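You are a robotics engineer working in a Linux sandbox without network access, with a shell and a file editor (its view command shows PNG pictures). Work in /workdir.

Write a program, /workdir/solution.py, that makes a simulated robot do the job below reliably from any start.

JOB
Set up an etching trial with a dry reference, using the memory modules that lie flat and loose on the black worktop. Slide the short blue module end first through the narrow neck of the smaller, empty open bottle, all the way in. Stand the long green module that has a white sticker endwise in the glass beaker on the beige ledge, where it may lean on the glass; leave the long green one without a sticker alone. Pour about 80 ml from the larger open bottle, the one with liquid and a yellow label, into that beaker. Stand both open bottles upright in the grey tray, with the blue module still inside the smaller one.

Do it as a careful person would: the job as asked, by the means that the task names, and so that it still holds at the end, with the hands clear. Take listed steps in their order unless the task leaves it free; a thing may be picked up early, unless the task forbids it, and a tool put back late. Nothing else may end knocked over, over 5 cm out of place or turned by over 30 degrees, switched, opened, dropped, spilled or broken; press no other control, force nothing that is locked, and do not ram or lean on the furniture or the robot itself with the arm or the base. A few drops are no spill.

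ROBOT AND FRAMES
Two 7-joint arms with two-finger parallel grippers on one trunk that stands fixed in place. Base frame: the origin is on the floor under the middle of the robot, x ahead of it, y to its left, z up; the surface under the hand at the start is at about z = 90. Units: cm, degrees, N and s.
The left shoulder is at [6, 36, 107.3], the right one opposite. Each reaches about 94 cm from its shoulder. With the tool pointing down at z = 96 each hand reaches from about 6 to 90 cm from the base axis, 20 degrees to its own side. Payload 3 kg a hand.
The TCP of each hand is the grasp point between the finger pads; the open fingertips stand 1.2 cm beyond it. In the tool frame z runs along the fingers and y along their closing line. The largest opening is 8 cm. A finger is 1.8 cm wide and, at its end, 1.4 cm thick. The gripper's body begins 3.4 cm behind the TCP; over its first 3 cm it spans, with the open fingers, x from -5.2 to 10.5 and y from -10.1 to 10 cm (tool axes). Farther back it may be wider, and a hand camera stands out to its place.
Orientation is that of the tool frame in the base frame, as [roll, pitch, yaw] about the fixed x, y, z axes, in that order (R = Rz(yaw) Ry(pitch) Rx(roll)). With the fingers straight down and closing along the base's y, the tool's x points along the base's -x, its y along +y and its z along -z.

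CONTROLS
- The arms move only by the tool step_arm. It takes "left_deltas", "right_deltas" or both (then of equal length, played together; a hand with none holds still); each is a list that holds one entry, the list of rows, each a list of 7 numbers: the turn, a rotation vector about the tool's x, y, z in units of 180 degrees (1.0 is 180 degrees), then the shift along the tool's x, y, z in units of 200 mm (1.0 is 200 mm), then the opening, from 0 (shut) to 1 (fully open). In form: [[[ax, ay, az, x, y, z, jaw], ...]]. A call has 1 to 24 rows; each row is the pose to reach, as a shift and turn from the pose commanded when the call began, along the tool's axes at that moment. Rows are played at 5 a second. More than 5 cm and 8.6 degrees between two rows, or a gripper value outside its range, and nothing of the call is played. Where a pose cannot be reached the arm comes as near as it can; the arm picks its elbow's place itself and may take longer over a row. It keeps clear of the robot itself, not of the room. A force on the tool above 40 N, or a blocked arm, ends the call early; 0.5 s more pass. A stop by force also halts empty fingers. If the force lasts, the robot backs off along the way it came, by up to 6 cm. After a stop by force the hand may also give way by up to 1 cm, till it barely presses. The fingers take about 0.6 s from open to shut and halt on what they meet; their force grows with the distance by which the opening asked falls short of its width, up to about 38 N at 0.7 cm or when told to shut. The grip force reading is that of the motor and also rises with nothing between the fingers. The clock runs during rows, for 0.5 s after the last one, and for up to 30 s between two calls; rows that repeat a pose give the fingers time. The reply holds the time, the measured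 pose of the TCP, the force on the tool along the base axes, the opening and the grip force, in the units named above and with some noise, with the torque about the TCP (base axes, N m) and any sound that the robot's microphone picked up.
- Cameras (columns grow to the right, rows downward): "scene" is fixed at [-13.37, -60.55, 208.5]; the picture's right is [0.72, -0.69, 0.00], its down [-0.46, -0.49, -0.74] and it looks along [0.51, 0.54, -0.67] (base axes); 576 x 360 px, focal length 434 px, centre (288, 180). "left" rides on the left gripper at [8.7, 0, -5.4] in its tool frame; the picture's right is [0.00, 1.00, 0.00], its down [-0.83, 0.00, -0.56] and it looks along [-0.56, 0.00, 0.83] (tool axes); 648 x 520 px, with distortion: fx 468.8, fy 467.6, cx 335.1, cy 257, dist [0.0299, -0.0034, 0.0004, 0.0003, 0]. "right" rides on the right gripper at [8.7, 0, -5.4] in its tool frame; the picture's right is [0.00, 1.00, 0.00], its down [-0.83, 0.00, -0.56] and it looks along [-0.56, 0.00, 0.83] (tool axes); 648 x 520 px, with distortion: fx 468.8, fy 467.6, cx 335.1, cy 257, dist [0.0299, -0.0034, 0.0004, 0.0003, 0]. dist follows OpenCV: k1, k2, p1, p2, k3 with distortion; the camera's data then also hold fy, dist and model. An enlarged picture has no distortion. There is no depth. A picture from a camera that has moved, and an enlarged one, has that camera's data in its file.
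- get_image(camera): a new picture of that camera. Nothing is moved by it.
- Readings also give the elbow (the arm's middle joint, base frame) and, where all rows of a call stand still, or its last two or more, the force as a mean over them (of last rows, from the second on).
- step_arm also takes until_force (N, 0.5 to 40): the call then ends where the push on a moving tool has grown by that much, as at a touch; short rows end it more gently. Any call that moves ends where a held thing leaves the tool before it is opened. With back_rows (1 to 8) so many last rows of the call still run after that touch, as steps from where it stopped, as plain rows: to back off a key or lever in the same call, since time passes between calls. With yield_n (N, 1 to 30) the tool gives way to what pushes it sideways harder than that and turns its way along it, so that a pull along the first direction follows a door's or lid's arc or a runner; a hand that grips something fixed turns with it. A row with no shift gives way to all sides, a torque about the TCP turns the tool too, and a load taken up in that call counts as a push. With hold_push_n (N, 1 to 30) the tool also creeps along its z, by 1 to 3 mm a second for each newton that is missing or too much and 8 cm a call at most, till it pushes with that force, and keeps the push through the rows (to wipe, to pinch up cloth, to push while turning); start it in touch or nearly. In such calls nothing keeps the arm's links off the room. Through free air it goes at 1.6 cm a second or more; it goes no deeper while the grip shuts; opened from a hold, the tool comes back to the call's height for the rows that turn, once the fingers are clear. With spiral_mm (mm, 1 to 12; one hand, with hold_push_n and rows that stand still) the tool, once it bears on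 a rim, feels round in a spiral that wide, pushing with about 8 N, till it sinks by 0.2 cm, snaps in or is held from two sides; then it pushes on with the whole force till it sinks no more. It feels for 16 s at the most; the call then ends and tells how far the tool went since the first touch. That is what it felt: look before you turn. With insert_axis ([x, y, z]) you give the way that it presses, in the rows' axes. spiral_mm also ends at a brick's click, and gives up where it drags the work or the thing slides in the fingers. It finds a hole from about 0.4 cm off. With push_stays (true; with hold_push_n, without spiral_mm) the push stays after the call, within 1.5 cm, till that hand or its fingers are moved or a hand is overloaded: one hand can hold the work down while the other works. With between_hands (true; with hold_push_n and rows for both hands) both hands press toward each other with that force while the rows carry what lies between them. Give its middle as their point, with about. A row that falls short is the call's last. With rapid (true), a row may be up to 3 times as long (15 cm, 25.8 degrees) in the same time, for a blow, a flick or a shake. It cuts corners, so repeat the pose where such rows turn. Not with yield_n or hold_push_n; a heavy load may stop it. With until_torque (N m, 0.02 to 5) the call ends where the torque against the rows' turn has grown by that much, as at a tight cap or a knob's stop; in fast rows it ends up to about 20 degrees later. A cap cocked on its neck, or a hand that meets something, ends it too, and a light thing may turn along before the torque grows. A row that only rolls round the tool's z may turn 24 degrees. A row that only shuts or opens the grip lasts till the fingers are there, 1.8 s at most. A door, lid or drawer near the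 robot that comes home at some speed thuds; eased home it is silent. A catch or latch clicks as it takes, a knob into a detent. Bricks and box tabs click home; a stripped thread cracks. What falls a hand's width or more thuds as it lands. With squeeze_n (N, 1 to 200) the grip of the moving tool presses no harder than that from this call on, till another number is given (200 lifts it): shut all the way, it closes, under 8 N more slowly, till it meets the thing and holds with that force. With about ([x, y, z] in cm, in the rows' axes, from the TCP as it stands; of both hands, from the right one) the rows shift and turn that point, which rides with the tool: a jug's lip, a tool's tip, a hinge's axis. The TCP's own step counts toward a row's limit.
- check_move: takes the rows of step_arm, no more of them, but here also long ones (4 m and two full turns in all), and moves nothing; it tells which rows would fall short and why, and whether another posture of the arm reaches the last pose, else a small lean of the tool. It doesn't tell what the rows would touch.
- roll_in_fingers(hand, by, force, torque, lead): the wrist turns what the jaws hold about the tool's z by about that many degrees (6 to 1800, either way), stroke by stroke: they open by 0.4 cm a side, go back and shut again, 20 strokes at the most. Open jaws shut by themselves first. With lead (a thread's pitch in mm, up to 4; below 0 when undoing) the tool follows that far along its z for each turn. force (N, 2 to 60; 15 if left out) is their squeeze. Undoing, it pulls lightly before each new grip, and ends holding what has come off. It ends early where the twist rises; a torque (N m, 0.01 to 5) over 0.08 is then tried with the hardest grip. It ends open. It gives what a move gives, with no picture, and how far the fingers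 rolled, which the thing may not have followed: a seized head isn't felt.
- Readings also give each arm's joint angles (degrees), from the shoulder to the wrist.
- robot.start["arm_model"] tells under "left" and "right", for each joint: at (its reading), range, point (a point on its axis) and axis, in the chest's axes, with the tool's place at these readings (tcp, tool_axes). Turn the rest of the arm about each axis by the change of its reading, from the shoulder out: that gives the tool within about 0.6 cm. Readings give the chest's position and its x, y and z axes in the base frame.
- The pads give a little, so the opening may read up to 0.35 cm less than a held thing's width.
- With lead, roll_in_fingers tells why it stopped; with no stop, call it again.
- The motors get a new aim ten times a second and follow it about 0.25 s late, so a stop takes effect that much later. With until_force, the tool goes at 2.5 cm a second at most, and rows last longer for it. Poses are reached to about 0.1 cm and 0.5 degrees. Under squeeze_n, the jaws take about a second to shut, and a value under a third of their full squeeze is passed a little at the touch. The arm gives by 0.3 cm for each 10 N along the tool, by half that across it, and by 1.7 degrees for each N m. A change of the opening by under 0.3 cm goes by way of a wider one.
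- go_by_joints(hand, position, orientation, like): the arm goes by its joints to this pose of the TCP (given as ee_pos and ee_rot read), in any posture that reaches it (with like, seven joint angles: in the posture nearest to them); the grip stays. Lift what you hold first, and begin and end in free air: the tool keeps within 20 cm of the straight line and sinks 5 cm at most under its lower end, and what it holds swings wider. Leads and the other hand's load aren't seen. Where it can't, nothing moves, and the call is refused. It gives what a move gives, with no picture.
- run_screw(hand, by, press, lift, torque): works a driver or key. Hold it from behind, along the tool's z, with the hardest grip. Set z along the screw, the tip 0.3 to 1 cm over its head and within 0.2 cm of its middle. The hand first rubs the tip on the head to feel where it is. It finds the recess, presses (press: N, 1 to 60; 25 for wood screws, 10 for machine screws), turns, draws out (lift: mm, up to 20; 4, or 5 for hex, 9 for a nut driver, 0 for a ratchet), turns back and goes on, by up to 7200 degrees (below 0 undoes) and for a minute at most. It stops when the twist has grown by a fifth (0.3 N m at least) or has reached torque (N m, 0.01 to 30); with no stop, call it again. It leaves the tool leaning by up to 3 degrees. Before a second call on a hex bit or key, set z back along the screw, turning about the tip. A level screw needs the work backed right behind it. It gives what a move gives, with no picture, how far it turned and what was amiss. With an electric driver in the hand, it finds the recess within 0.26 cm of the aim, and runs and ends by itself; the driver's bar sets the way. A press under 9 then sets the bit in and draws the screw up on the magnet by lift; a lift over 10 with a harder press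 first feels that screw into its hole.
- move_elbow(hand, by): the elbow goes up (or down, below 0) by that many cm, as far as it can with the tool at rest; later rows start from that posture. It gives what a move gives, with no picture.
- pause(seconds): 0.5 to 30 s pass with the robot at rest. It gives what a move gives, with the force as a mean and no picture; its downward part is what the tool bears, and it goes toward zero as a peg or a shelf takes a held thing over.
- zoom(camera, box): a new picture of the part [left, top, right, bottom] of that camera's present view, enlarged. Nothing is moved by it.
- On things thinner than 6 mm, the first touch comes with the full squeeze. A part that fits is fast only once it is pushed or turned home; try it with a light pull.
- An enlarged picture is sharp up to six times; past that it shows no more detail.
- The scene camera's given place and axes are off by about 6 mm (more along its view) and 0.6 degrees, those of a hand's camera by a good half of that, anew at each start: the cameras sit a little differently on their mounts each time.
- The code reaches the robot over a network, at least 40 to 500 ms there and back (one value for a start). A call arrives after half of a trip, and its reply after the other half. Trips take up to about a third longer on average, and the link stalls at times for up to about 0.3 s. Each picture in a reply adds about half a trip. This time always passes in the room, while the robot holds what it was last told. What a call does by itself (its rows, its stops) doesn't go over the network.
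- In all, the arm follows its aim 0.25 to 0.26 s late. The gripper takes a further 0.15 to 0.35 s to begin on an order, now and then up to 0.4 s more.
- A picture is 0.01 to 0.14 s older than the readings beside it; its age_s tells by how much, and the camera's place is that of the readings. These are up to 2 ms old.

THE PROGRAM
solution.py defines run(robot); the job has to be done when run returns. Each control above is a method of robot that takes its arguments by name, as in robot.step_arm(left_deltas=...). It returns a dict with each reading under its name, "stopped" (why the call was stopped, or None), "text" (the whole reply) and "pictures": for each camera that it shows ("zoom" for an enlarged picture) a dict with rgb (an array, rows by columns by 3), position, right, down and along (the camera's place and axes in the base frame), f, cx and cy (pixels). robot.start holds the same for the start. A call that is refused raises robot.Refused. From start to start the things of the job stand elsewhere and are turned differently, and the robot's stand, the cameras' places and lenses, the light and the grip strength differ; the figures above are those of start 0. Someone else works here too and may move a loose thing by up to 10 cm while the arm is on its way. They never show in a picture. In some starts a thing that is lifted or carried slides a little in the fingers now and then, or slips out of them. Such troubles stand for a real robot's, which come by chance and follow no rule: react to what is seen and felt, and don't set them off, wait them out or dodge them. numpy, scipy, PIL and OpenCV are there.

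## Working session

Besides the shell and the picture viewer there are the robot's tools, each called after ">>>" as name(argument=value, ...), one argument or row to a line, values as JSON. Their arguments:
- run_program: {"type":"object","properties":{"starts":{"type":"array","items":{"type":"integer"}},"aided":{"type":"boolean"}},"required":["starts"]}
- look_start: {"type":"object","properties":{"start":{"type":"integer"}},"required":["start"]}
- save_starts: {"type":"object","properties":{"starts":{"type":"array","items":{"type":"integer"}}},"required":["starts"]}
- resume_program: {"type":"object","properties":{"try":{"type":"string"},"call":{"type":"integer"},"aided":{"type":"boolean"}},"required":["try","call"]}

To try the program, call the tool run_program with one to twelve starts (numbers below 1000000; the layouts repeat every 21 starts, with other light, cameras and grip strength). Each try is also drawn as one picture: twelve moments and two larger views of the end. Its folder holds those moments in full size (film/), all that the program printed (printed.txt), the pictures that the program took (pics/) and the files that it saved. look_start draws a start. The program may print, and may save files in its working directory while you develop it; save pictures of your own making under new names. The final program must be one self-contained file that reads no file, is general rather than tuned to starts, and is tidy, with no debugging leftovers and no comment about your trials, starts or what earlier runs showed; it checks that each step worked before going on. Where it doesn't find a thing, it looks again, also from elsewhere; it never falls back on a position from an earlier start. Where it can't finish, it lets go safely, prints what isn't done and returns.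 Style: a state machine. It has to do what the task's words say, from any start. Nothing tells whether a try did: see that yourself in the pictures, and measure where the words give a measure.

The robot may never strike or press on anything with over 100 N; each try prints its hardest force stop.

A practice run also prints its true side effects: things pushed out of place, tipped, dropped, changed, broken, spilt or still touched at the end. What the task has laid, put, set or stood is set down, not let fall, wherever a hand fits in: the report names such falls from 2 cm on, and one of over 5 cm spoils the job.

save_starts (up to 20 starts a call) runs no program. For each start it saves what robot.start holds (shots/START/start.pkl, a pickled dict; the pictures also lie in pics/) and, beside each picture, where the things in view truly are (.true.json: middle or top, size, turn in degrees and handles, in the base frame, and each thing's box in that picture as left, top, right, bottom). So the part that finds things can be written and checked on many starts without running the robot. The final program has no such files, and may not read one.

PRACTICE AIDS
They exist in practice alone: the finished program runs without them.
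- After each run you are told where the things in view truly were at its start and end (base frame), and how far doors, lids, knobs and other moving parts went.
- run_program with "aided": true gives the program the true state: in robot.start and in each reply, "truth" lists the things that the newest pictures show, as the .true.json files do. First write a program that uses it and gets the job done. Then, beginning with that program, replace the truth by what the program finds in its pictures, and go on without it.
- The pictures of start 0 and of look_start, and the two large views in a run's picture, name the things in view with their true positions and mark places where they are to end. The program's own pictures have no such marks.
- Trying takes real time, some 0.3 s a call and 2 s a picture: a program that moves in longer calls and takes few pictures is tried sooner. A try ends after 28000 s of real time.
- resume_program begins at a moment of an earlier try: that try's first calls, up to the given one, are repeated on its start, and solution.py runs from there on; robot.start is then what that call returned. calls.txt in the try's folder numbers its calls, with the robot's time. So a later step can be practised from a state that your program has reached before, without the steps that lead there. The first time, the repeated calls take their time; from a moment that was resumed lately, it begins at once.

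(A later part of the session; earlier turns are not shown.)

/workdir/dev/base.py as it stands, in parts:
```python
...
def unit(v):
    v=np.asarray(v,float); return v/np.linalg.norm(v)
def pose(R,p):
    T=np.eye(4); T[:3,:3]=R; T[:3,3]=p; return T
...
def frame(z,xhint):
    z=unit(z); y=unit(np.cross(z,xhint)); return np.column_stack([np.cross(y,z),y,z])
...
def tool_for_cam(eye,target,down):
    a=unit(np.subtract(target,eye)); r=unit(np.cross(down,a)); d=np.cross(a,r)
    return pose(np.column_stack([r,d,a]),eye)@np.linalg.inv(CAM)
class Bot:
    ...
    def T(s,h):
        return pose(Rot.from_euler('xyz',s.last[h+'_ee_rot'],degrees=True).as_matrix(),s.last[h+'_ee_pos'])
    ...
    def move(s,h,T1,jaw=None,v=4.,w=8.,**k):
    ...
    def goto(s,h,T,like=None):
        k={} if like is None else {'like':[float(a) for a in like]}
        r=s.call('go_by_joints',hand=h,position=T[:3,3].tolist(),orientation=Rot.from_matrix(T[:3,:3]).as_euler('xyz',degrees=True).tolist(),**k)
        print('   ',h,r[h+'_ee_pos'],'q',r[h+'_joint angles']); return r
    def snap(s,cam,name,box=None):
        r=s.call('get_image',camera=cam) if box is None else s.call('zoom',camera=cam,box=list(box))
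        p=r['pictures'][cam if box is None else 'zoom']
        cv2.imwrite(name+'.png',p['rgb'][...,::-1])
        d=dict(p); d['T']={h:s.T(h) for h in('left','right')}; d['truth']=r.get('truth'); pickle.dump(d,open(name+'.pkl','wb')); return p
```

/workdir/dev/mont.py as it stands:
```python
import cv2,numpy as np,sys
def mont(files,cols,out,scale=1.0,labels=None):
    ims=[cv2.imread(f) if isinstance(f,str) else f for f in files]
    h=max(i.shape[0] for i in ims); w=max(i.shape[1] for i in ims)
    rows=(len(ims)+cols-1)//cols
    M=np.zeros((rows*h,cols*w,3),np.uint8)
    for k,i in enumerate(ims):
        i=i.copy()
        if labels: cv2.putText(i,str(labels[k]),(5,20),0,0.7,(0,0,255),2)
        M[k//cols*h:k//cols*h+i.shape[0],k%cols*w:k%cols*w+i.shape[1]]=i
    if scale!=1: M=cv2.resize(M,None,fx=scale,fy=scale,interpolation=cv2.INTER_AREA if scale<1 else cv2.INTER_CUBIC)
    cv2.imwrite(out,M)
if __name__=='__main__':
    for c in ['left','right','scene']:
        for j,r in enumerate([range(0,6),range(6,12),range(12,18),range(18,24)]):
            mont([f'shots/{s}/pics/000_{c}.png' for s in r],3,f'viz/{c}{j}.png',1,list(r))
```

>>> run_program(
  starts=[0],
  aided=true,
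)

```text
start 0: the program ran to its end; ended at 28 s after 20 calls; force stops 0; side effects: none; picture: runs/004_start0/film.png
truly, at the start (base frame, cm): laptop memory module middle [68.6, -5.7, 90.5], turned 72.0 degrees; sample bottle top [60.2, -25.4, 90.4], turned -2.0 degrees; column stand middle [98.9, 21.9, 118.0], turned -90.0 degrees; memory module middle [70.1, -4.0, 90.2], turned -99.0 degrees; beaker top [58.4, 2.9, 90.4], turned -142.0 degrees; etchant bottle middle [48.7, 22.3, 96.8], turned 178.0 degrees; lab beaker middle [58.5, 3.0, 94.7], turned -142.0 degrees; laptop tray middle [39.4, -18.2, 91.6], turned 82.0 degrees; sample bottle middle [60.2, -25.4, 94.7], turned -2.0 degrees; pump plug middle [55.7, -47.7, 107.0], turned -90.0 degrees; thick silicone tubing middle [82.7, 7.4, 108.7]; luer collar middle [81.8, 6.0, 105.6], turned -84.0 degrees; luer socket middle [81.3, 5.8, 104.8], turned -84.0 degrees; bluish PTFE tubing middle [82.9, 16.7, 105.7]; white vent plug middle [80.8, 19.8, 103.4], turned -90.0 degrees; luer socket middle [84.5, 14.4, 107.0], turned -145.0 degrees
truly, at the end (base frame, cm): laptop memory module middle [68.6, -5.7, 90.5], turned 72.0 degrees; sample bottle top [60.2, -25.4, 90.4], turned -2.0 degrees; column stand middle [98.9, 21.9, 118.0], turned -90.0 degrees; memory module middle [70.1, -4.0, 90.2], turned -99.0 degrees; beaker top [58.4, 2.9, 90.4], turned -142.0 degrees; etchant bottle middle [48.7, 22.3, 96.8], turned 178.0 degrees; lab beaker middle [58.5, 3.0, 94.7], turned -142.0 degrees; laptop tray middle [39.4, -18.2, 91.6], turned 82.0 degrees; sample bottle middle [60.2, -25.4, 94.7], turned -2.0 degrees; pump cord middle [77.8, -27.2, 91.8]; flow cell middle [76.8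, 12.2, 94.3], turned -112.0 degrees; memory module middle [73.3, -1.3, 90.1], turned -99.0 degrees; pump plug middle [55.7, -47.7, 107.0], turned -90.0 degrees; cell bottle middle [84.4, 9.2, 94.7], turned -90.0 degrees; memory module middle [73.8, 24.1, 93.3], turned -116.0 degrees; strip bottle middle [81.6, 19.2, 96.0], turned -90.0 degrees
truly, parts that move: pump speed dial turns from 0 (shut) to 270 (open) degrees: 129.6 at the start, 129.6 to 129.6 on the way, 129.6 at the end; white tube clamp turns from 0 (shut) to 60 (open) degrees: -0 at the start, -0 to -0 on the way, -0 at the end; pump rotor turns from 0 (shut) to 360 (open) degrees: -0 at the start, -0 to -0 on the way, -0 at the end; zero key slides from 0 (shut) to 2 (open) mm: -0 at the start, -0 to -0 on the way, -0 at the end; reverse key slides from 0 (shut) to 2 (open) mm: -0 at the start, -0 to -0 on the way, -0 at the end
 array([3.000e-04, 9.991e-01, 4.200e-02]), 'down': array([ 0.971 , -0.0103,  0.2387]), 'along': array([ 0.2389,  0.0408, -0.9702]), 'f': 1128.1, 'cx': 324.2, 'cy': 259.7, 'age_s': 0.1, 'rgb': (520, 648, 3)}
pause 3.1s clock 8.6 stopped None pics []
clock: 8.6
left_ee_pos: [44.94, 34.99, 124.94]
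left_ee_rot: [-180.0, 0.0, -180.0]
left_contact_force: [0.0, -0.8, -0.3]
left_mean force: [0.08, 0.03, 0.0]
left_moment: [0.0, -0.01, -0.01]
left_opening: 7.99
left_grasp_force: 0.1
left_joint angles: [11.2, -30.1, -7.2, 121.9, -3.6, 88.0, 5.1]
left_elbow: [-2.22, 38.95, 138.66]
right_ee_pos: [67.89, -8.17, 114.22]
right_ee_rot: [177.5, -20.4, -179.2]
right_contact_force: [-0.4, -0.5, 0.0]
right_mean force: [0.01, 0.12, 0.02]
right_moment: [0.0, 0.0, 0.02]
right_opening: 7.99
right_grasp_force: 0.0
right_joint angles: [17.2, 52.0, 11.9, 26.7, 1.8, 119.5, 26.3]
right_elbow: [34.02, -25.45, 120.45]
chest position: [-0.0, -0.01, 107.3]
chest axes: [[1.0, 0.0, 0.0], [0.0, 1.0, 0.0], [0.0, 0.0, 1.0]]
pause 3.5s clock 11.2 stopped None pics []
[0.6, -0.4, -0.7] [0.2, -0.1, -1.0] [0.02, 0.01, -0.04] [-0.02, 0.0, -0.02]
pause 2.5s clock 13.7 stopped None pics []
[0.4, -0.1, 0.7] [0.3, -0.5, -0.3] [0.01, 0.02, -0.05] [0.03, 0.01, 0.03]
pause 2.8s clock 16.3 stopped None pics []
[-0.4, 0.8, 0.1] [-0.6, 0.5, 0.3] [-0.04, 0.05, -0.04] [0.0, -0.01, -0.01]
pause 2.2s clock 18.8 stopped None pics []
[0.2, -0.3, 0.0] [-0.9, 0.5, 0.2] [-0.03, 0.01, 0.02] [0.0, 0.0, -0.05]
pause 3.0s clock 21.4 stopped None pics []
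[-0.2, -0.6, 0.0] [-0.4, -0.5, -0.4] [0.03, 0.02, 0.0] [-0.02, -0.01, 0.01]
step_arm 1.9s clock 23.1 stopped None pics []
    right [64.4, -25.4, 110.65] err [ 0.09  0.   -0.01] 0.33 q [1.4, 34.5, 10.7, 62.4, 0.9, 117.5, 12.1] F [-0.6, 0.7, -1.0] open 7.99 0.1
get_image 1.7s clock None stopped None pics ['right']
zoom 1.9s clock None stopped None pics ['zoom']
step_arm 2.0s clock 24.9 stopped None pics []
    left [52.78, 22.38, 115.97] err [-0.19 -0.08  0.19] 0.19 q [15.2, 9.6, -2.8, 91.3, 8.0, 112.5, 13.3] F [-0.6, -0.5, 1.0] open 7.99 0.1
get_image 2.0s clock None stopped None pics ['left']
zoom 1.8s clock None stopped None pics ['zoom']
step_arm 3.4s clock 27.4 stopped None pics []
    left [62.08, 3.79, 110.94] err [-0.59 -0.79 -0.12] 0.42 q [22.9, 54.1, 4.2, 28.6, 14.0, 127.8, 31.5] F [0.6, 1.0, 0.5] open 7.99 0.0
get_image 1.9s clock None stopped None pics ['left']
zoom 1.6s clock None stopped None pics ['zoom']
get_image 1.0s clock None stopped None pics ['scene']
```

```bash
cd /workdir; ls -R runs/004_start0 | head -60; head -c 2500 runs/004_start0/printed.txt; cat runs/004_start0/calls.txt | cut -c1-200
```

```text
runs/004_start0:
bk_top.pkl
bk_top.png
bk_top_zoom.pkl
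bk_top_zoom.png
calls.txt
eb_top.pkl
eb_top.png
eb_top_zoom.pkl
eb_top_zoom.png
film
film.png
mod_wide.pkl
mod_wide.png
mod_zoom.pkl
mod_zoom.png
pics
printed.txt
sb_top.pkl
sb_top.png
sb_top_zoom.pkl
sb_top_zoom.png
scene1.pkl
scene1.png
solution.py

runs/004_start0/film:
00_0s.png
01_9s.png
02_9s.png
03_14s.png
04_14s.png
05_19s.png
06_19s.png
07_25s.png
08_25s.png
09_28s.png
10_28s.png
11_28s.png

runs/004_start0/pics:
000_left.json
000_left.png
000_right.json
000_right.png
000_scene.json
000_scene.png
003_right.json
003_right.png
004_zoom.json
004_zoom.png
015_right.json
015_right.png
016_zoom.json
016_zoom.png
019_left.json
019_left.png
020_zoom.json
020_zoom.png
022_left.json
dict_keys(['stopped', 'text', 'clock', 'left_ee_pos', 'left_ee_rot', 'left_contact_force', 'left_moment', 'left_opening', 'left_grasp_force', 'left_joint angles', 'left_elbow', 'right_ee_pos', 'right_ee_rot', 'right_contact_force', 'right_moment', 'right_opening', 'right_grasp_force', 'right_joint angles', 'right_elbow', 'chest position', 'chest axes', 'truth', 'pictures', 'arm_model'])
step_arm 2.3s clock 1.8 stopped None pics []
    left [44.96, 35.0, 124.88] err [-0.04 -0.   -0.12] 0.22 q [11.2, -30.1, -7.3, 122.0, -3.5, 87.8, 5.0] F [-0.1, 0.3, 1.1] open 7.99 0.1
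clock: 1.8
left_ee_pos: [44.96, 35.0, 124.88]
left_ee_rot: [-179.8, 0.0, 179.9]
left_contact_force: [-0.1, 0.3, 1.1]
left_moment: [0.05, 0.02, 0.01]
left_opening: 7.99
left_grasp_force: 0.1
left_joint angles: [11.2, -30.1, -7.3, 122.0, -3.5, 87.8, 5.0]
left_elbow: [-2.22, 38.95, 138.66]
right_ee_pos: [45.55, -29.25, 129.52]
right_ee_rot: [-180.0, 0.0, -180.0]
right_contact_force: [0.0, 0.1, -0.9]
right_moment: [0.02, -0.02, 0.0]
right_opening: 7.99
right_grasp_force: 0.1
right_joint angles: [4.0, -26.1, 4.2, 111.9, 1.8, 94.0, 7.9]
right_elbow: [-0.76, -35.72, 139.25]
left joints allow a turn about the tool's z of: [280.0, -190.0]
chest position: [0.01, -0.03, 107.3]
chest axes: [[1.0, 0.0001, -0.0001], [-0.0001, 1.0, 0.0002], [0.0001, -0.0002, 1.0]]
dict_keys(['stopped', 'text', 'clock', 'left_ee_pos', 'left_ee_rot', 'left_contact_force', 'left_moment', 'left_opening', 'left_grasp_force', 'left_joint angles', 'left_elbow', 'right_ee_pos', 'right_ee_rot', 'right_contact_force', 'right_moment', 'right_opening', 'right_grasp_force', 'right_joint angles', 'right_elbow', "left joints allow a turn about the tool's z of", 'chest position', 'chest axes', 'truth', 'pictures'])
step_arm 4.0s clock 4.7 stopped None pics []
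    right [67.89, -8.15, 114.2] err [-4.55  3.42  1.23] 3.58 q [17.2, 52.1, 11.9, 26.6, 1.7, 119.5, 26.3] F [0.1, 1.1, 0.0] open 7.99 0.0
get_image 1.9s clock None stopped None pics ['right']
{'position': array([ 61.62,  -8.49, 122.25]), 'right': array([2.000e-04, 9.991e-01, 4.210e-02]), 'down': array([ 0.9709, -0.0103,  0.239 ]), 'along': array([ 0.2392,  0.0409, -0.9701]), 'f': 468.8, 'cx': 335.1, 'cy': 257.0, 'fy': 467.6, 'dist': array([ 0.0299, -0.0034,  0.0004,  0.0003,  0.    ]), 'model': 'radial', 'age_s': 0.084, 'rgb': (520, 648, 3)}
zoom 1.8s clock None stopped None pics ['zoom']
{'position': array([ 61.62,  -8.5 , 122.24]), 'right': array([3.000e-04, 9.991e-01, 4.200e-02]), '1 1.8 s step_arm
2 4.7 s step_arm
3 4.8 s get_image
4 5.0 s zoom
5 8.6 s pause
6 11.2 s pause
7 13.7 s pause
8 16.3 s pause
9 18.8 s pause
10 21.4 s pause
11 23.1 s step_arm
12 23.1 s get_image
13 23.3 s zoom
14 24.9 s step_arm
15 25.0 s get_image
16 25.1 s zoom
17 27.4 s step_arm
18 27.4 s get_image
19 27.6 s zoom
20 27.7 s get_image
```

View /workdir/runs/004_start0/film.png

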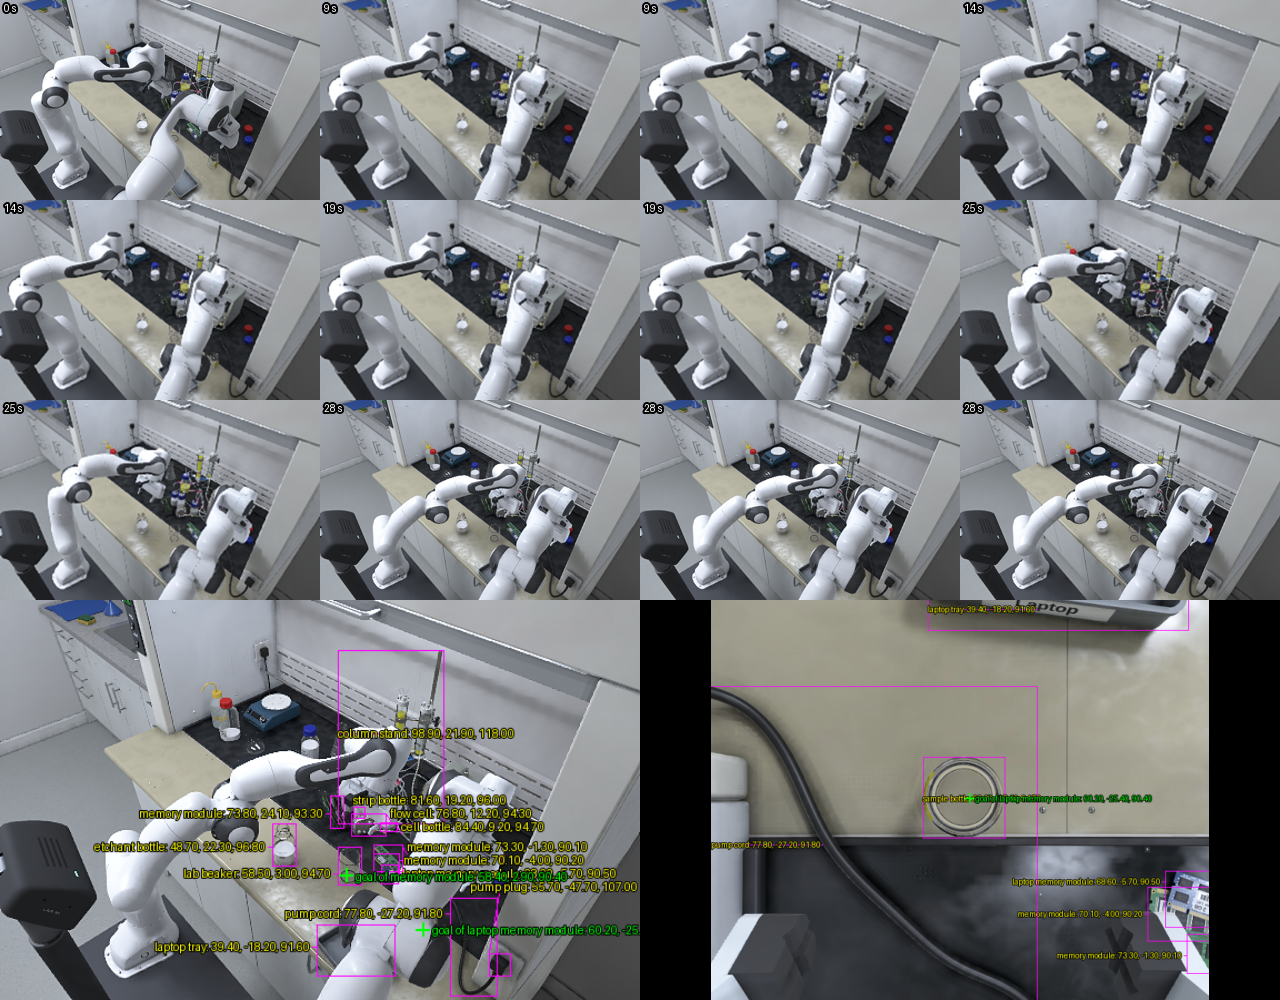

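```bash
cd /workdir; python3 -c "
import sys; sys.path.insert(0,'dev')
from mont import mont
d='runs/004_start0/'
mont([d+n+'.png' for n in ['mod_wide','mod_zoom','sb_top','sb_top_zoom','eb_top_zoom','bk_top_zoom']],3,'viz/a.png')"
```

```text
(no output)
```

View /workdir/viz/a.png

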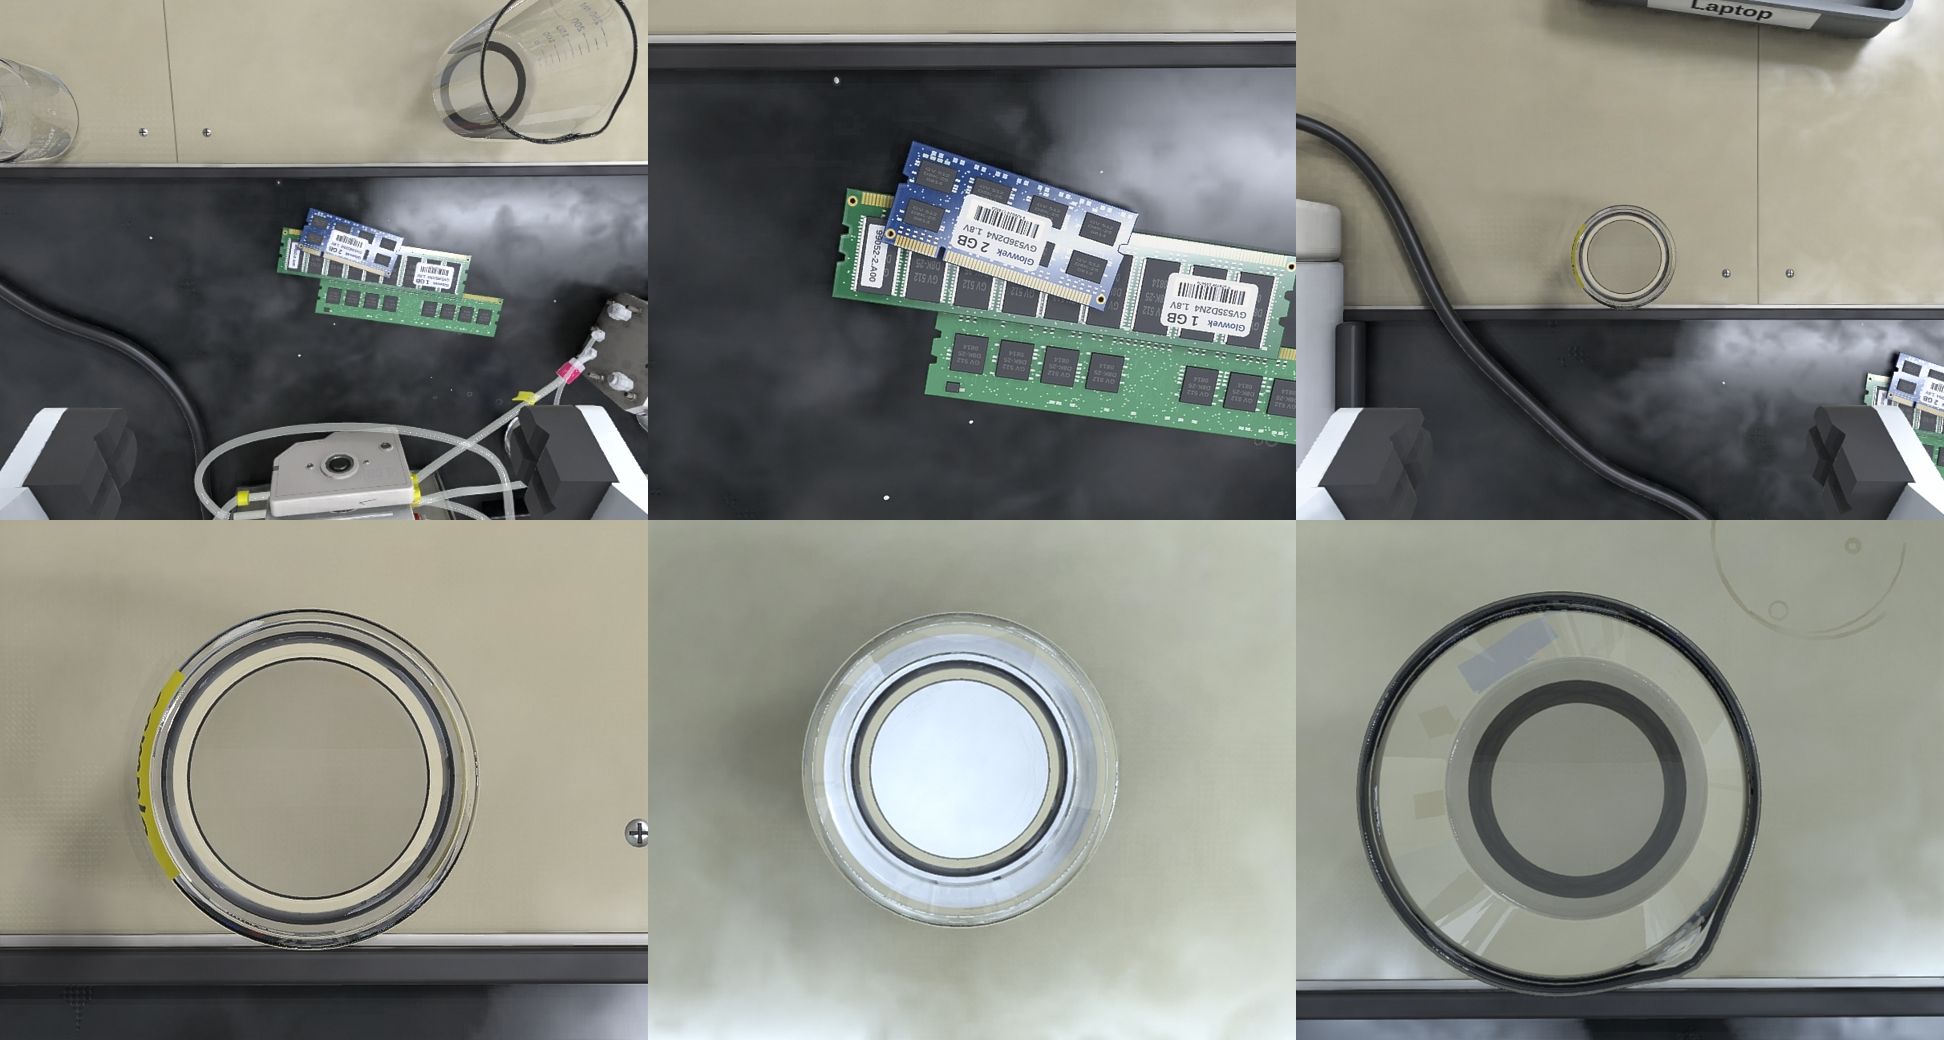

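```bash
cd /workdir; cat > dev/kin.py <<'E'
class Chain:
    def __init__(s,start,hand):
        m=start['arm_model'][hand]
        A=np.array(start['chest axes'],float).T; c=np.array(start['chest position'],float)
        s.at=np.array(m['at']); s.lim=np.array(m['range'],float)
        s.pt=np.array(m['point'])@A.T+c; s.ax=np.array([unit(a) for a in m['axis']])@A.T
        s.T0=pose(Rot.from_matrix(A@np.array(m['tool_axes']).T).as_matrix(),A@np.array(m['tcp'])+c)
        s.K=np.array([[[0,-a[2],a[1]],[a[2],0,-a[0]],[-a[1],a[0],0]] for a in s.ax]); s.K2=s.K@s.K
    def links(s,q):
        th=np.radians(np.atleast_2d(q)-s.at); n=len(th)
        G=np.zeros((n,7,4,4)); G[...,3,3]=1
        G[...,:3,:3]=np.eye(3)+np.sin(th)[...,None,None]*s.K+(1-np.cos(th))[...,None,None]*s.K2
        G[...,:3,3]=s.pt-np.einsum('njab,jb->nja',G[...,:3,:3],s.pt)
        for j in range(1,7): G[:,j]=G[:,j-1]@G[:,j]
        return G
    def fk(s,q): return s.links(q)[:,6]@s.T0
    def jac(s,q):
        G=s.links(q); T=G[:,6]@s.T0
        ax=np.einsum('njab,jb->nja',G[...,:3,:3],s.ax); pt=np.einsum('njab,jb->nja',G[...,:3,:3],s.pt)+G[...,:3,3]
        return T,np.concatenate([np.cross(ax,T[:,None,:3,3]-pt)/30,ax],2).transpose(0,2,1)
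    def ik(s,T,q,iters=60,margin=6):
        q=np.array(np.atleast_2d(q),float); T=np.broadcast_to(T,(len(q),4,4))
        for i in range(iters):
            Tq,J=s.jac(q)
            e=np.concatenate([(T[:,:3,3]-Tq[:,:3,3])/30,Rot.from_matrix(T[:,:3,:3]@Tq[:,:3,:3].transpose(0,2,1)).as_rotvec()],1)
            if np.abs(e).max()<2e-4: break
            lam=1e-4+0.02*(e*e).sum(1)
            def step(J): return np.einsum('nij,ni->nj',J,np.linalg.solve(J@J.transpose(0,2,1)+lam[:,None,None]*np.eye(6),e[...,None])[...,0])
            d=step(J)
            stuck=((q<=s.lim[:,0]+margin)&(d<0))|((q>=s.lim[:,1]-margin)&(d>0))
            d=step(J*~stuck[:,None,:])
            d*=np.minimum(1,0.5/(np.abs(d).max(1)+1e-9))[:,None]
            q=np.clip(q+np.degrees(d),s.lim[:,0]+margin,s.lim[:,1]-margin)
        return q,np.abs(e).max(1)<2e-3
    def solutions(s,T,n=60,seed=0,margin=6):
        rng=np.random.default_rng(seed)
        q0=rng.uniform([-60,-40,-90,30,-150,0,-190],[60,80,90,150,150,160,110],(n,7))
        q,ok=s.ik(T,q0,margin=margin); return q[ok]
E
cat > dev/k1.py <<'E'
exec(open('dev/base.py').read()); exec(open('dev/kin.py').read())
np.set_printoptions(precision=1,suppress=True,linewidth=200)
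st=pickle.load(open('shots/0/start.pkl','rb'))
C={h:Chain(st,h) for h in('left','right')}
print(C['right'].fk([17.2, 52.0, 11.9, 26.7, 1.8, 119.5, 26.3])[0][:3,3],[67.89, -8.17, 114.22])
print(C['left'].fk([22.9, 54.1, 4.2, 28.6, 14.0, 127.8, 31.5])[0][:3,3],[62.08, 3.79, 110.94])
for h in C:
    G=C[h].links(np.zeros(7))[0]
    print(np.einsum('jab,jb->ja',G[:,:3,:3],C[h].pt)+G[:,:3,3]); print(np.einsum('jab,jb->ja',G[:,:3,:3],C[h].ax)); print(G[6]@C[h].T0)
def grasp(c,yaw,L,tilt,end,flip=1):
    d=np.array([np.cos(np.radians(yaw)),np.sin(np.radians(yaw)),0])*end
    s,co=np.sin(np.radians(tilt)),np.cos(np.radians(tilt))
    z=d*s+[0,0,-co]; x=(d*co+[0,0,s])*flip
    return pose(frame(z,x),np.array(c)-d*(L/2-1)+[0,0,1.3])
for dx,dy in [(0,0),(-10,5),(-10,-15),(10,-5),(-5,5),(0,-5)]:
  for h in C:
    for end in (1,-1):
      o=[]
      for tilt in (0,15,30,45,60):
        q=C[h].solutions(grasp([68.6+dx,-5.7+dy,90.5],72,6.8,tilt,end),100)
        if len(q):
            m=np.minimum(q-C[h].lim[:,0],C[h].lim[:,1]-q).min(1); o.append((tilt,len(q),round(m.max()), q[m.argmax()].round().astype(int).tolist() if tilt==45 else ''))
      print(dx,dy,h,end,o)
E
time python3 dev/k1.py
```

```text
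[ 67.9  -8.2 114.2] [67.89, -8.17, 114.22]
[ 62.1   3.8 110.9] [62.08, 3.79, 110.94]
[[  6.   36.  107.3]
 [  6.   36.  107.3]
 [  6.   36.  138.9]
 [ 14.2  36.  138.9]
 [  6.   36.  177.3]
 [  6.   36.  177.3]
 [ -2.8  36.  188. ]]
[[ 0.  0. -1.]
 [ 0.  1.  0.]
 [-0. -0. -1.]
 [ 0.  1. -0.]
 [-0. -0. -1.]
 [ 0.  1. -0.]
 [ 0. -0. -1.]]
[[  1.    0.   -0.   -2.8]
 [ -0.    1.    0.   36. ]
 [  0.   -0.    1.  198. ]
 [  0.    0.    0.    1. ]]
[[  6.  -36.  107.3]
 [  6.  -36.  107.3]
 [  6.  -36.  138.9]
 [ 14.2 -36.  138.9]
 [  6.  -36.  177.3]
 [  6.  -36.  177.3]
 [ -2.8 -36.  188. ]]
[[ 0.  0.  1.]
 [-0.  1.  0.]
 [-0.  0.  1.]
 [-0.  1. -0.]
 [-0. -0.  1.]
 [-0.  1. -0.]
 [-0. -0.  1.]]
[[  1.   -0.   -0.   -2.8]
 [  0.    1.   -0.  -36. ]
 [  0.    0.    1.  198. ]
 [  0.    0.    0.    1. ]]
0 0 left 1 [(0, 73, 51, ''), (15, 70, 46, ''), (30, 69, 36, '')]
0 0 left -1 [(0, 59, 37, ''), (15, 57, 43, ''), (30, 59, 49, ''), (45, 59, 53, [29, 46, -9, 79, 58, 66, 65]), (60, 60, 51, '')]
0 0 right 1 [(0, 78, 19, ''), (15, 75, 29, ''), (30, 74, 40, ''), (45, 69, 54, [51, 32, -36, 110, 88, 49, 65]), (60, 49, 63, '')]
0 0 right -1 [(0, 78, 61, ''), (15, 76, 53, ''), (30, 72, 38, '')]
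-10 5 left 1 [(0, 72, 70, ''), (15, 71, 69, ''), (30, 71, 64, ''), (45, 71, 58, [48, 41, -1, 83, -38, 83, -46]), (60, 67, 50, '')]
-10 5 left -1 [(0, 61, 44, ''), (15, 59, 53, ''), (30, 60, 60, ''), (45, 59, 66, [54, 32, -36, 108, 73, 69, 51]), (60, 62, 67, '')]
-10 5 right 1 [(0, 80, 25, ''), (15, 76, 26, ''), (30, 75, 39, ''), (45, 90, 50, [41, 18, -11, 124, 90, 31, 60]), (60, 90, 50, '')]
-10 5 right -1 [(0, 78, 71, ''), (15, 76, 64, ''), (30, 72, 54, ''), (45, 71, 39, [43, 60, -2, 48, -21, 111, -31])]
-10 -15 left 1 [(0, 72, 43, '')]
-10 -15 left -1 [(0, 57, 23, ''), (15, 57, 31, ''), (30, 57, 41, ''), (45, 57, 51, [61, 48, -32, 83, 79, 65, 68]), (60, 60, 54, '')]
-10 -15 right 1 [(0, 82, 36, ''), (15, 75, 44, ''), (30, 74, 41, ''), (45, 52, 39, [-110, -24, 113, 135, 89, 60, 49]), (60, 51, 39, '')]
-10 -15 right -1 [(0, 78, 53, ''), (15, 77, 61, ''), (30, 73, 68, ''), (45, 72, 67, [30, 32, -2, 97, -28, 87, -33]), (60, 72, 58, '')]
10 -5 left 1 []
10 -5 left -1 []
10 -5 right 1 [(0, 49, 17, ''), (15, 49, 27, ''), (30, 48, 37, ''), (45, 50, 49, [46, 50, -46, 89, 91, 64, 70]), (60, 49, 58, '')]
10 -5 right -1 [(0, 78, 43, '')]
-5 5 left 1 [(0, 72, 65, ''), (15, 70, 62, ''), (30, 70, 57, ''), (45, 71, 51, [46, 48, -2, 71, -38, 86, -51]), (60, 67, 42, '')]
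-5 5 left -1 [(0, 60, 43, ''), (15, 59, 51, ''), (30, 60, 58, ''), (45, 60, 63, [37, 36, -20, 97, 65, 67, 56]), (60, 61, 62, '')]
-5 5 right 1 [(0, 81, 20, ''), (15, 76, 25, ''), (30, 74, 37, ''), (45, 68, 55, [53, 27, -28, 115, 90, 39, 64]), (60, 88, 58, '')]
-5 5 right -1 [(0, 78, 64, ''), (15, 76, 56, ''), (30, 72, 43, '')]
0 -5 left 1 [(0, 72, 41, '')]
0 -5 left -1 [(0, 58, 30, ''), (15, 57, 38, ''), (30, 59, 44, ''), (45, 59, 49, [32, 50, -8, 72, 58, 65, 70]), (60, 60, 47, '')]
0 -5 right 1 [(0, 81, 24, ''), (15, 75, 34, ''), (30, 74, 45, ''), (45, 50, 58, [55, 34, -45, 112, 90, 56, 61]), (60, 49, 60, '')]
0 -5 right -1 [(0, 78, 65, ''), (15, 77, 58, ''), (30, 72, 48, '')]
real	0m26.844s
user	0m26.686s
sys	0m0.185s
```

```bash
cd /workdir; cat > dev/e2.py <<'E'
def run(robot):
    b=Bot(robot); C={h:Chain(robot.start,h) for h in('left','right')}
    def go(h,T):
        q0=np.array(b.last[h+'_joint angles']); q=C[h].solutions(T,60)
        q1,ok=C[h].ik(T,q0); q=np.vstack([q,q1[ok]])
        if not len(q): print('no ik'); return
        k=np.linalg.norm(q-q0,axis=1).argmin(); print('like',q[k].round())
        try: b.goto(h,T,q[k])
        except robot.Refused as e: print('REFUSED',e)
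    # etchant bottle from the side (+y side), camera above the tool
    T=tool_for_cam([48.7,55,112],[48.7,22.3,97],[0,0,1]); print(T.round(1))
    go('left',pose(T[:3,:3],T[:3,3]+[0,0,10])); 
    T=tool_for_cam([48.7,55,99],[48.7,22.3,97],[0,0,1]); print(T.round(1))
    go('left',T)
    b.snap('left','eb_side'); b.snap('left','eb_side_zoom',[185,137,485,377])
    b.move('left',pose(T[:3,:3],T[:3,3]+[0,0,12]))
    T=tool_for_cam([45,42,101],[58.5,3,95],[0,0,1]); T=tool_for_cam([60,45,100],[58.5,3,95],[0,0,1])
    go('left',pose(T[:3,:3],T[:3,3]+[0,0,12])); b.move('left',T)
    b.snap('left','bk_side'); b.snap('left','bk_side_zoom',[250,189,420,325]); 
    b.move('left',pose(T[:3,:3],T[:3,3]+[0,0,20]))
    # sample bottle side from the right camera
    T=tool_for_cam([35,-38,101],[60.2,-25.4,95],[0,0,1]); print(T.round(1))
    go('right',pose(T[:3,:3],T[:3,3]+[0,0,12])); b.move('right',T)
    b.snap('right','sb_side'); b.snap('right','sb_side_zoom',[215,161,455,353])
    b.move('right',pose(T[:3,:3],T[:3,3]+[0,0,15]))
    # right gripper seen by the left camera
    Tr=pose(frame([0,0,-1],[-1,0,0]),[42,-12,118]); go('right',Tr)
    T=tool_for_cam([42,35,124],[40,-12,126],[0,0,1]); go('left',T)
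    b.snap('left','hand_a'); b.snap('left','hand_a_zoom',[215,120,455,312])
    Tr=pose(frame([0,0,-1],[0,-1,0]),[42,-12,118]); go('right',Tr)
    b.snap('left','hand_b'); b.snap('left','hand_b_zoom',[215,120,455,312])
    b.move('right',Tr,jaw=0.4)
    b.snap('right','fing',[124,260,524,520])
    b.snap('scene','scene1')
E
cat dev/base.py dev/kin.py dev/e2.py > solution.py
```

```text
(no output)
```

>>> run_program(
  starts=[0],
  aided=true,
)

```text
start 0: the program ran to its end; ended at 27 s after 25 calls; force stops 0; side effects: none; picture: runs/005_start0/film.png
truly, at the start (base frame, cm): laptop memory module middle [68.6, -5.7, 90.5], turned 72.0 degrees; sample bottle top [60.2, -25.4, 90.4], turned -2.0 degrees; column stand middle [98.9, 21.9, 118.0], turned -90.0 degrees; memory module middle [70.1, -4.0, 90.2], turned -99.0 degrees; beaker top [58.4, 2.9, 90.4], turned -142.0 degrees; etchant bottle middle [48.7, 22.3, 96.8], turned 178.0 degrees; lab beaker middle [58.5, 3.0, 94.7], turned -142.0 degrees; laptop tray middle [39.4, -18.2, 91.6], turned 82.0 degrees; sample bottle middle [60.2, -25.4, 94.7], turned -2.0 degrees; pump plug middle [55.7, -47.7, 107.0], turned -90.0 degrees; thick silicone tubing middle [82.7, 7.4, 108.7]; luer collar middle [81.8, 6.0, 105.6], turned -84.0 degrees; luer socket middle [81.3, 5.8, 104.8], turned -84.0 degrees; bluish PTFE tubing middle [82.9, 16.7, 105.7]; white vent plug middle [80.8, 19.8, 103.4], turned -90.0 degrees; luer socket middle [84.5, 14.4, 107.0], turned -145.0 degrees
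truly, at the end (base frame, cm): laptop memory module middle [68.6, -5.7, 90.5], turned 72.0 degrees; sample bottle top [60.2, -25.4, 90.4], turned -2.0 degrees; column stand middle [98.9, 21.9, 118.0], turned -90.0 degrees; memory module middle [70.1, -4.0, 90.2], turned -99.0 degrees; beaker top [58.4, 2.9, 90.4], turned -142.0 degrees; etchant bottle middle [48.7, 22.3, 96.8], turned 178.0 degrees; lab beaker middle [58.5, 3.0, 94.7], turned -142.0 degrees; laptop tray middle [39.4, -18.2, 91.6], turned 82.0 degrees; sample bottle middle [60.2, -25.4, 94.7], turned -2.0 degrees; pump plug middle [55.7, -47.7, 107.0], turned -90.0 degrees; memory module middle [73.3, -1.3, 90.1], turned -99.0 degrees
 -60.0, -72.1, 126.2, -3.7, 78.4, -86.8] F [0.2, -0.8, -0.6] open 7.99 0.0
like [ 87. -51. -81. 114.  -2.  70. -84.]
go_by_joints 2.8s clock 8.4 stopped None pics []
    left [59.71, 35.31, 114.98] q [87.6, -51.4, -81.1, 113.7, -2.0, 70.0, -83.2]
step_arm 2.0s clock 9.8 stopped None pics []
    left [59.57, 35.25, 103.13] err [0.12 0.08 0.05] 0.28 q [90.7, -54.4, -91.9, 121.9, -6.7, 59.2, -89.3] F [0.6, 0.4, -0.6] open 7.99 0.0
get_image 1.8s clock None stopped None pics ['left']
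zoom 1.9s clock None stopped None pics ['zoom']
step_arm 2.4s clock 11.8 stopped None pics []
    left [59.71, 35.35, 122.92] err [-0.11 -0.05 -0.01] 0.28 q [88.1, -49.0, -76.3, 105.2, 0.7, 77.5, -78.9] F [-0.4, -0.2, 0.5] open 7.99 0.0
[[ -0.6  -0.4   0.6  43.9]
 [ -0.3   0.9   0.3 -33.6]
 [ -0.7   0.   -0.7 103.1]
 [  0.    0.    0.    1. ]]
like [ 19. -56. -21. 167.   0.  27. -26.]
go_by_joints 4.0s clock 14.3 stopped None pics []
    right [43.92, -33.51, 115.12] q [19.0, -56.2, -20.4, 166.9, 0.9, 26.7, -26.1]
step_arm 3.0s clock 15.9 stopped None pics []
    right [43.71, -33.55, 103.36] err [ 0.05 -0.08  0.3 ] 0.34 q [18.4, -40.6, -10.1, 173.7, 54.9, 7.3, -70.7] F [-0.3, -0.3, 0.6] open 7.99 0.1
get_image 2.0s clock None stopped None pics ['right']
zoom 2.2s clock None stopped None pics ['zoom']
step_arm 1.8s clock 17.6 stopped None pics []
    right [43.91, -33.4, 118.04] err [ 0.01 -0.13 -0.1 ] 0.54 q [-3.1, -53.8, 2.4, 160.9, 35.0, 38.2, -48.8] F [0.3, 0.0, 0.1] open 7.99 0.0
like [-17. -32.  41. 126.  21.  81.  15.]
go_by_joints 3.2s clock 20.0 stopped None pics []
    right [42.01, -12.04, 118.0] q [-18.6, -32.9, 41.6, 125.5, 21.3, 81.0, 14.7]
like [ 63. -63. -46. 136.  12.  68. -68.]
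go_by_joints 2.3s clock 22.0 stopped None pics []
    left [41.61, 25.93, 128.5] q [52.8, -54.2, -42.0, 135.6, 23.1, 71.1, -77.6]
get_image 1.5s clock None stopped None pics ['left']
zoom 1.4s clock None stopped None pics ['zoom']
like [  0. -27.  28. 126.  12.  78. -67.]
go_by_joints 4.0s clock 25.1 stopped None pics []
    right [41.97, -12.03, 117.98] q [-0.4, -26.9, 28.1, 126.4, 12.6, 77.9, -67.6]
get_image 2.0s clock None stopped None pics ['left']
zoom 1.4s clock None stopped None pics ['zoom']
step_arm 1.7s clock 26.8 stopped None pics []
    right [42.03, -11.95, 117.99] err [ 0.05  0.03 -0.01] 0.24 q [-0.4, -26.5, 28.3, 126.0, 12.4, 78.1, -67.4] F [-0.5, -0.2, -0.7] open 3.17 0.1
zoom 1.7s clock None stopped None pics ['zoom']
get_image 1.2s clock None stopped None pics ['scene']
```

```bash
cd /workdir; python3 -c "
import sys; sys.path.insert(0,'dev')
from mont import mont
d='runs/005_start0/'
mont([d+n+'.png' for n in ['eb_side','eb_side_zoom','bk_side','bk_side_zoom','sb_side','sb_side_zoom']],3,'viz/a.png')
mont([d+n+'.png' for n in ['hand_a','hand_a_zoom','hand_b','hand_b_zoom','fing','scene1']],3,'viz/b.png')"
```

```text
(no output)
```

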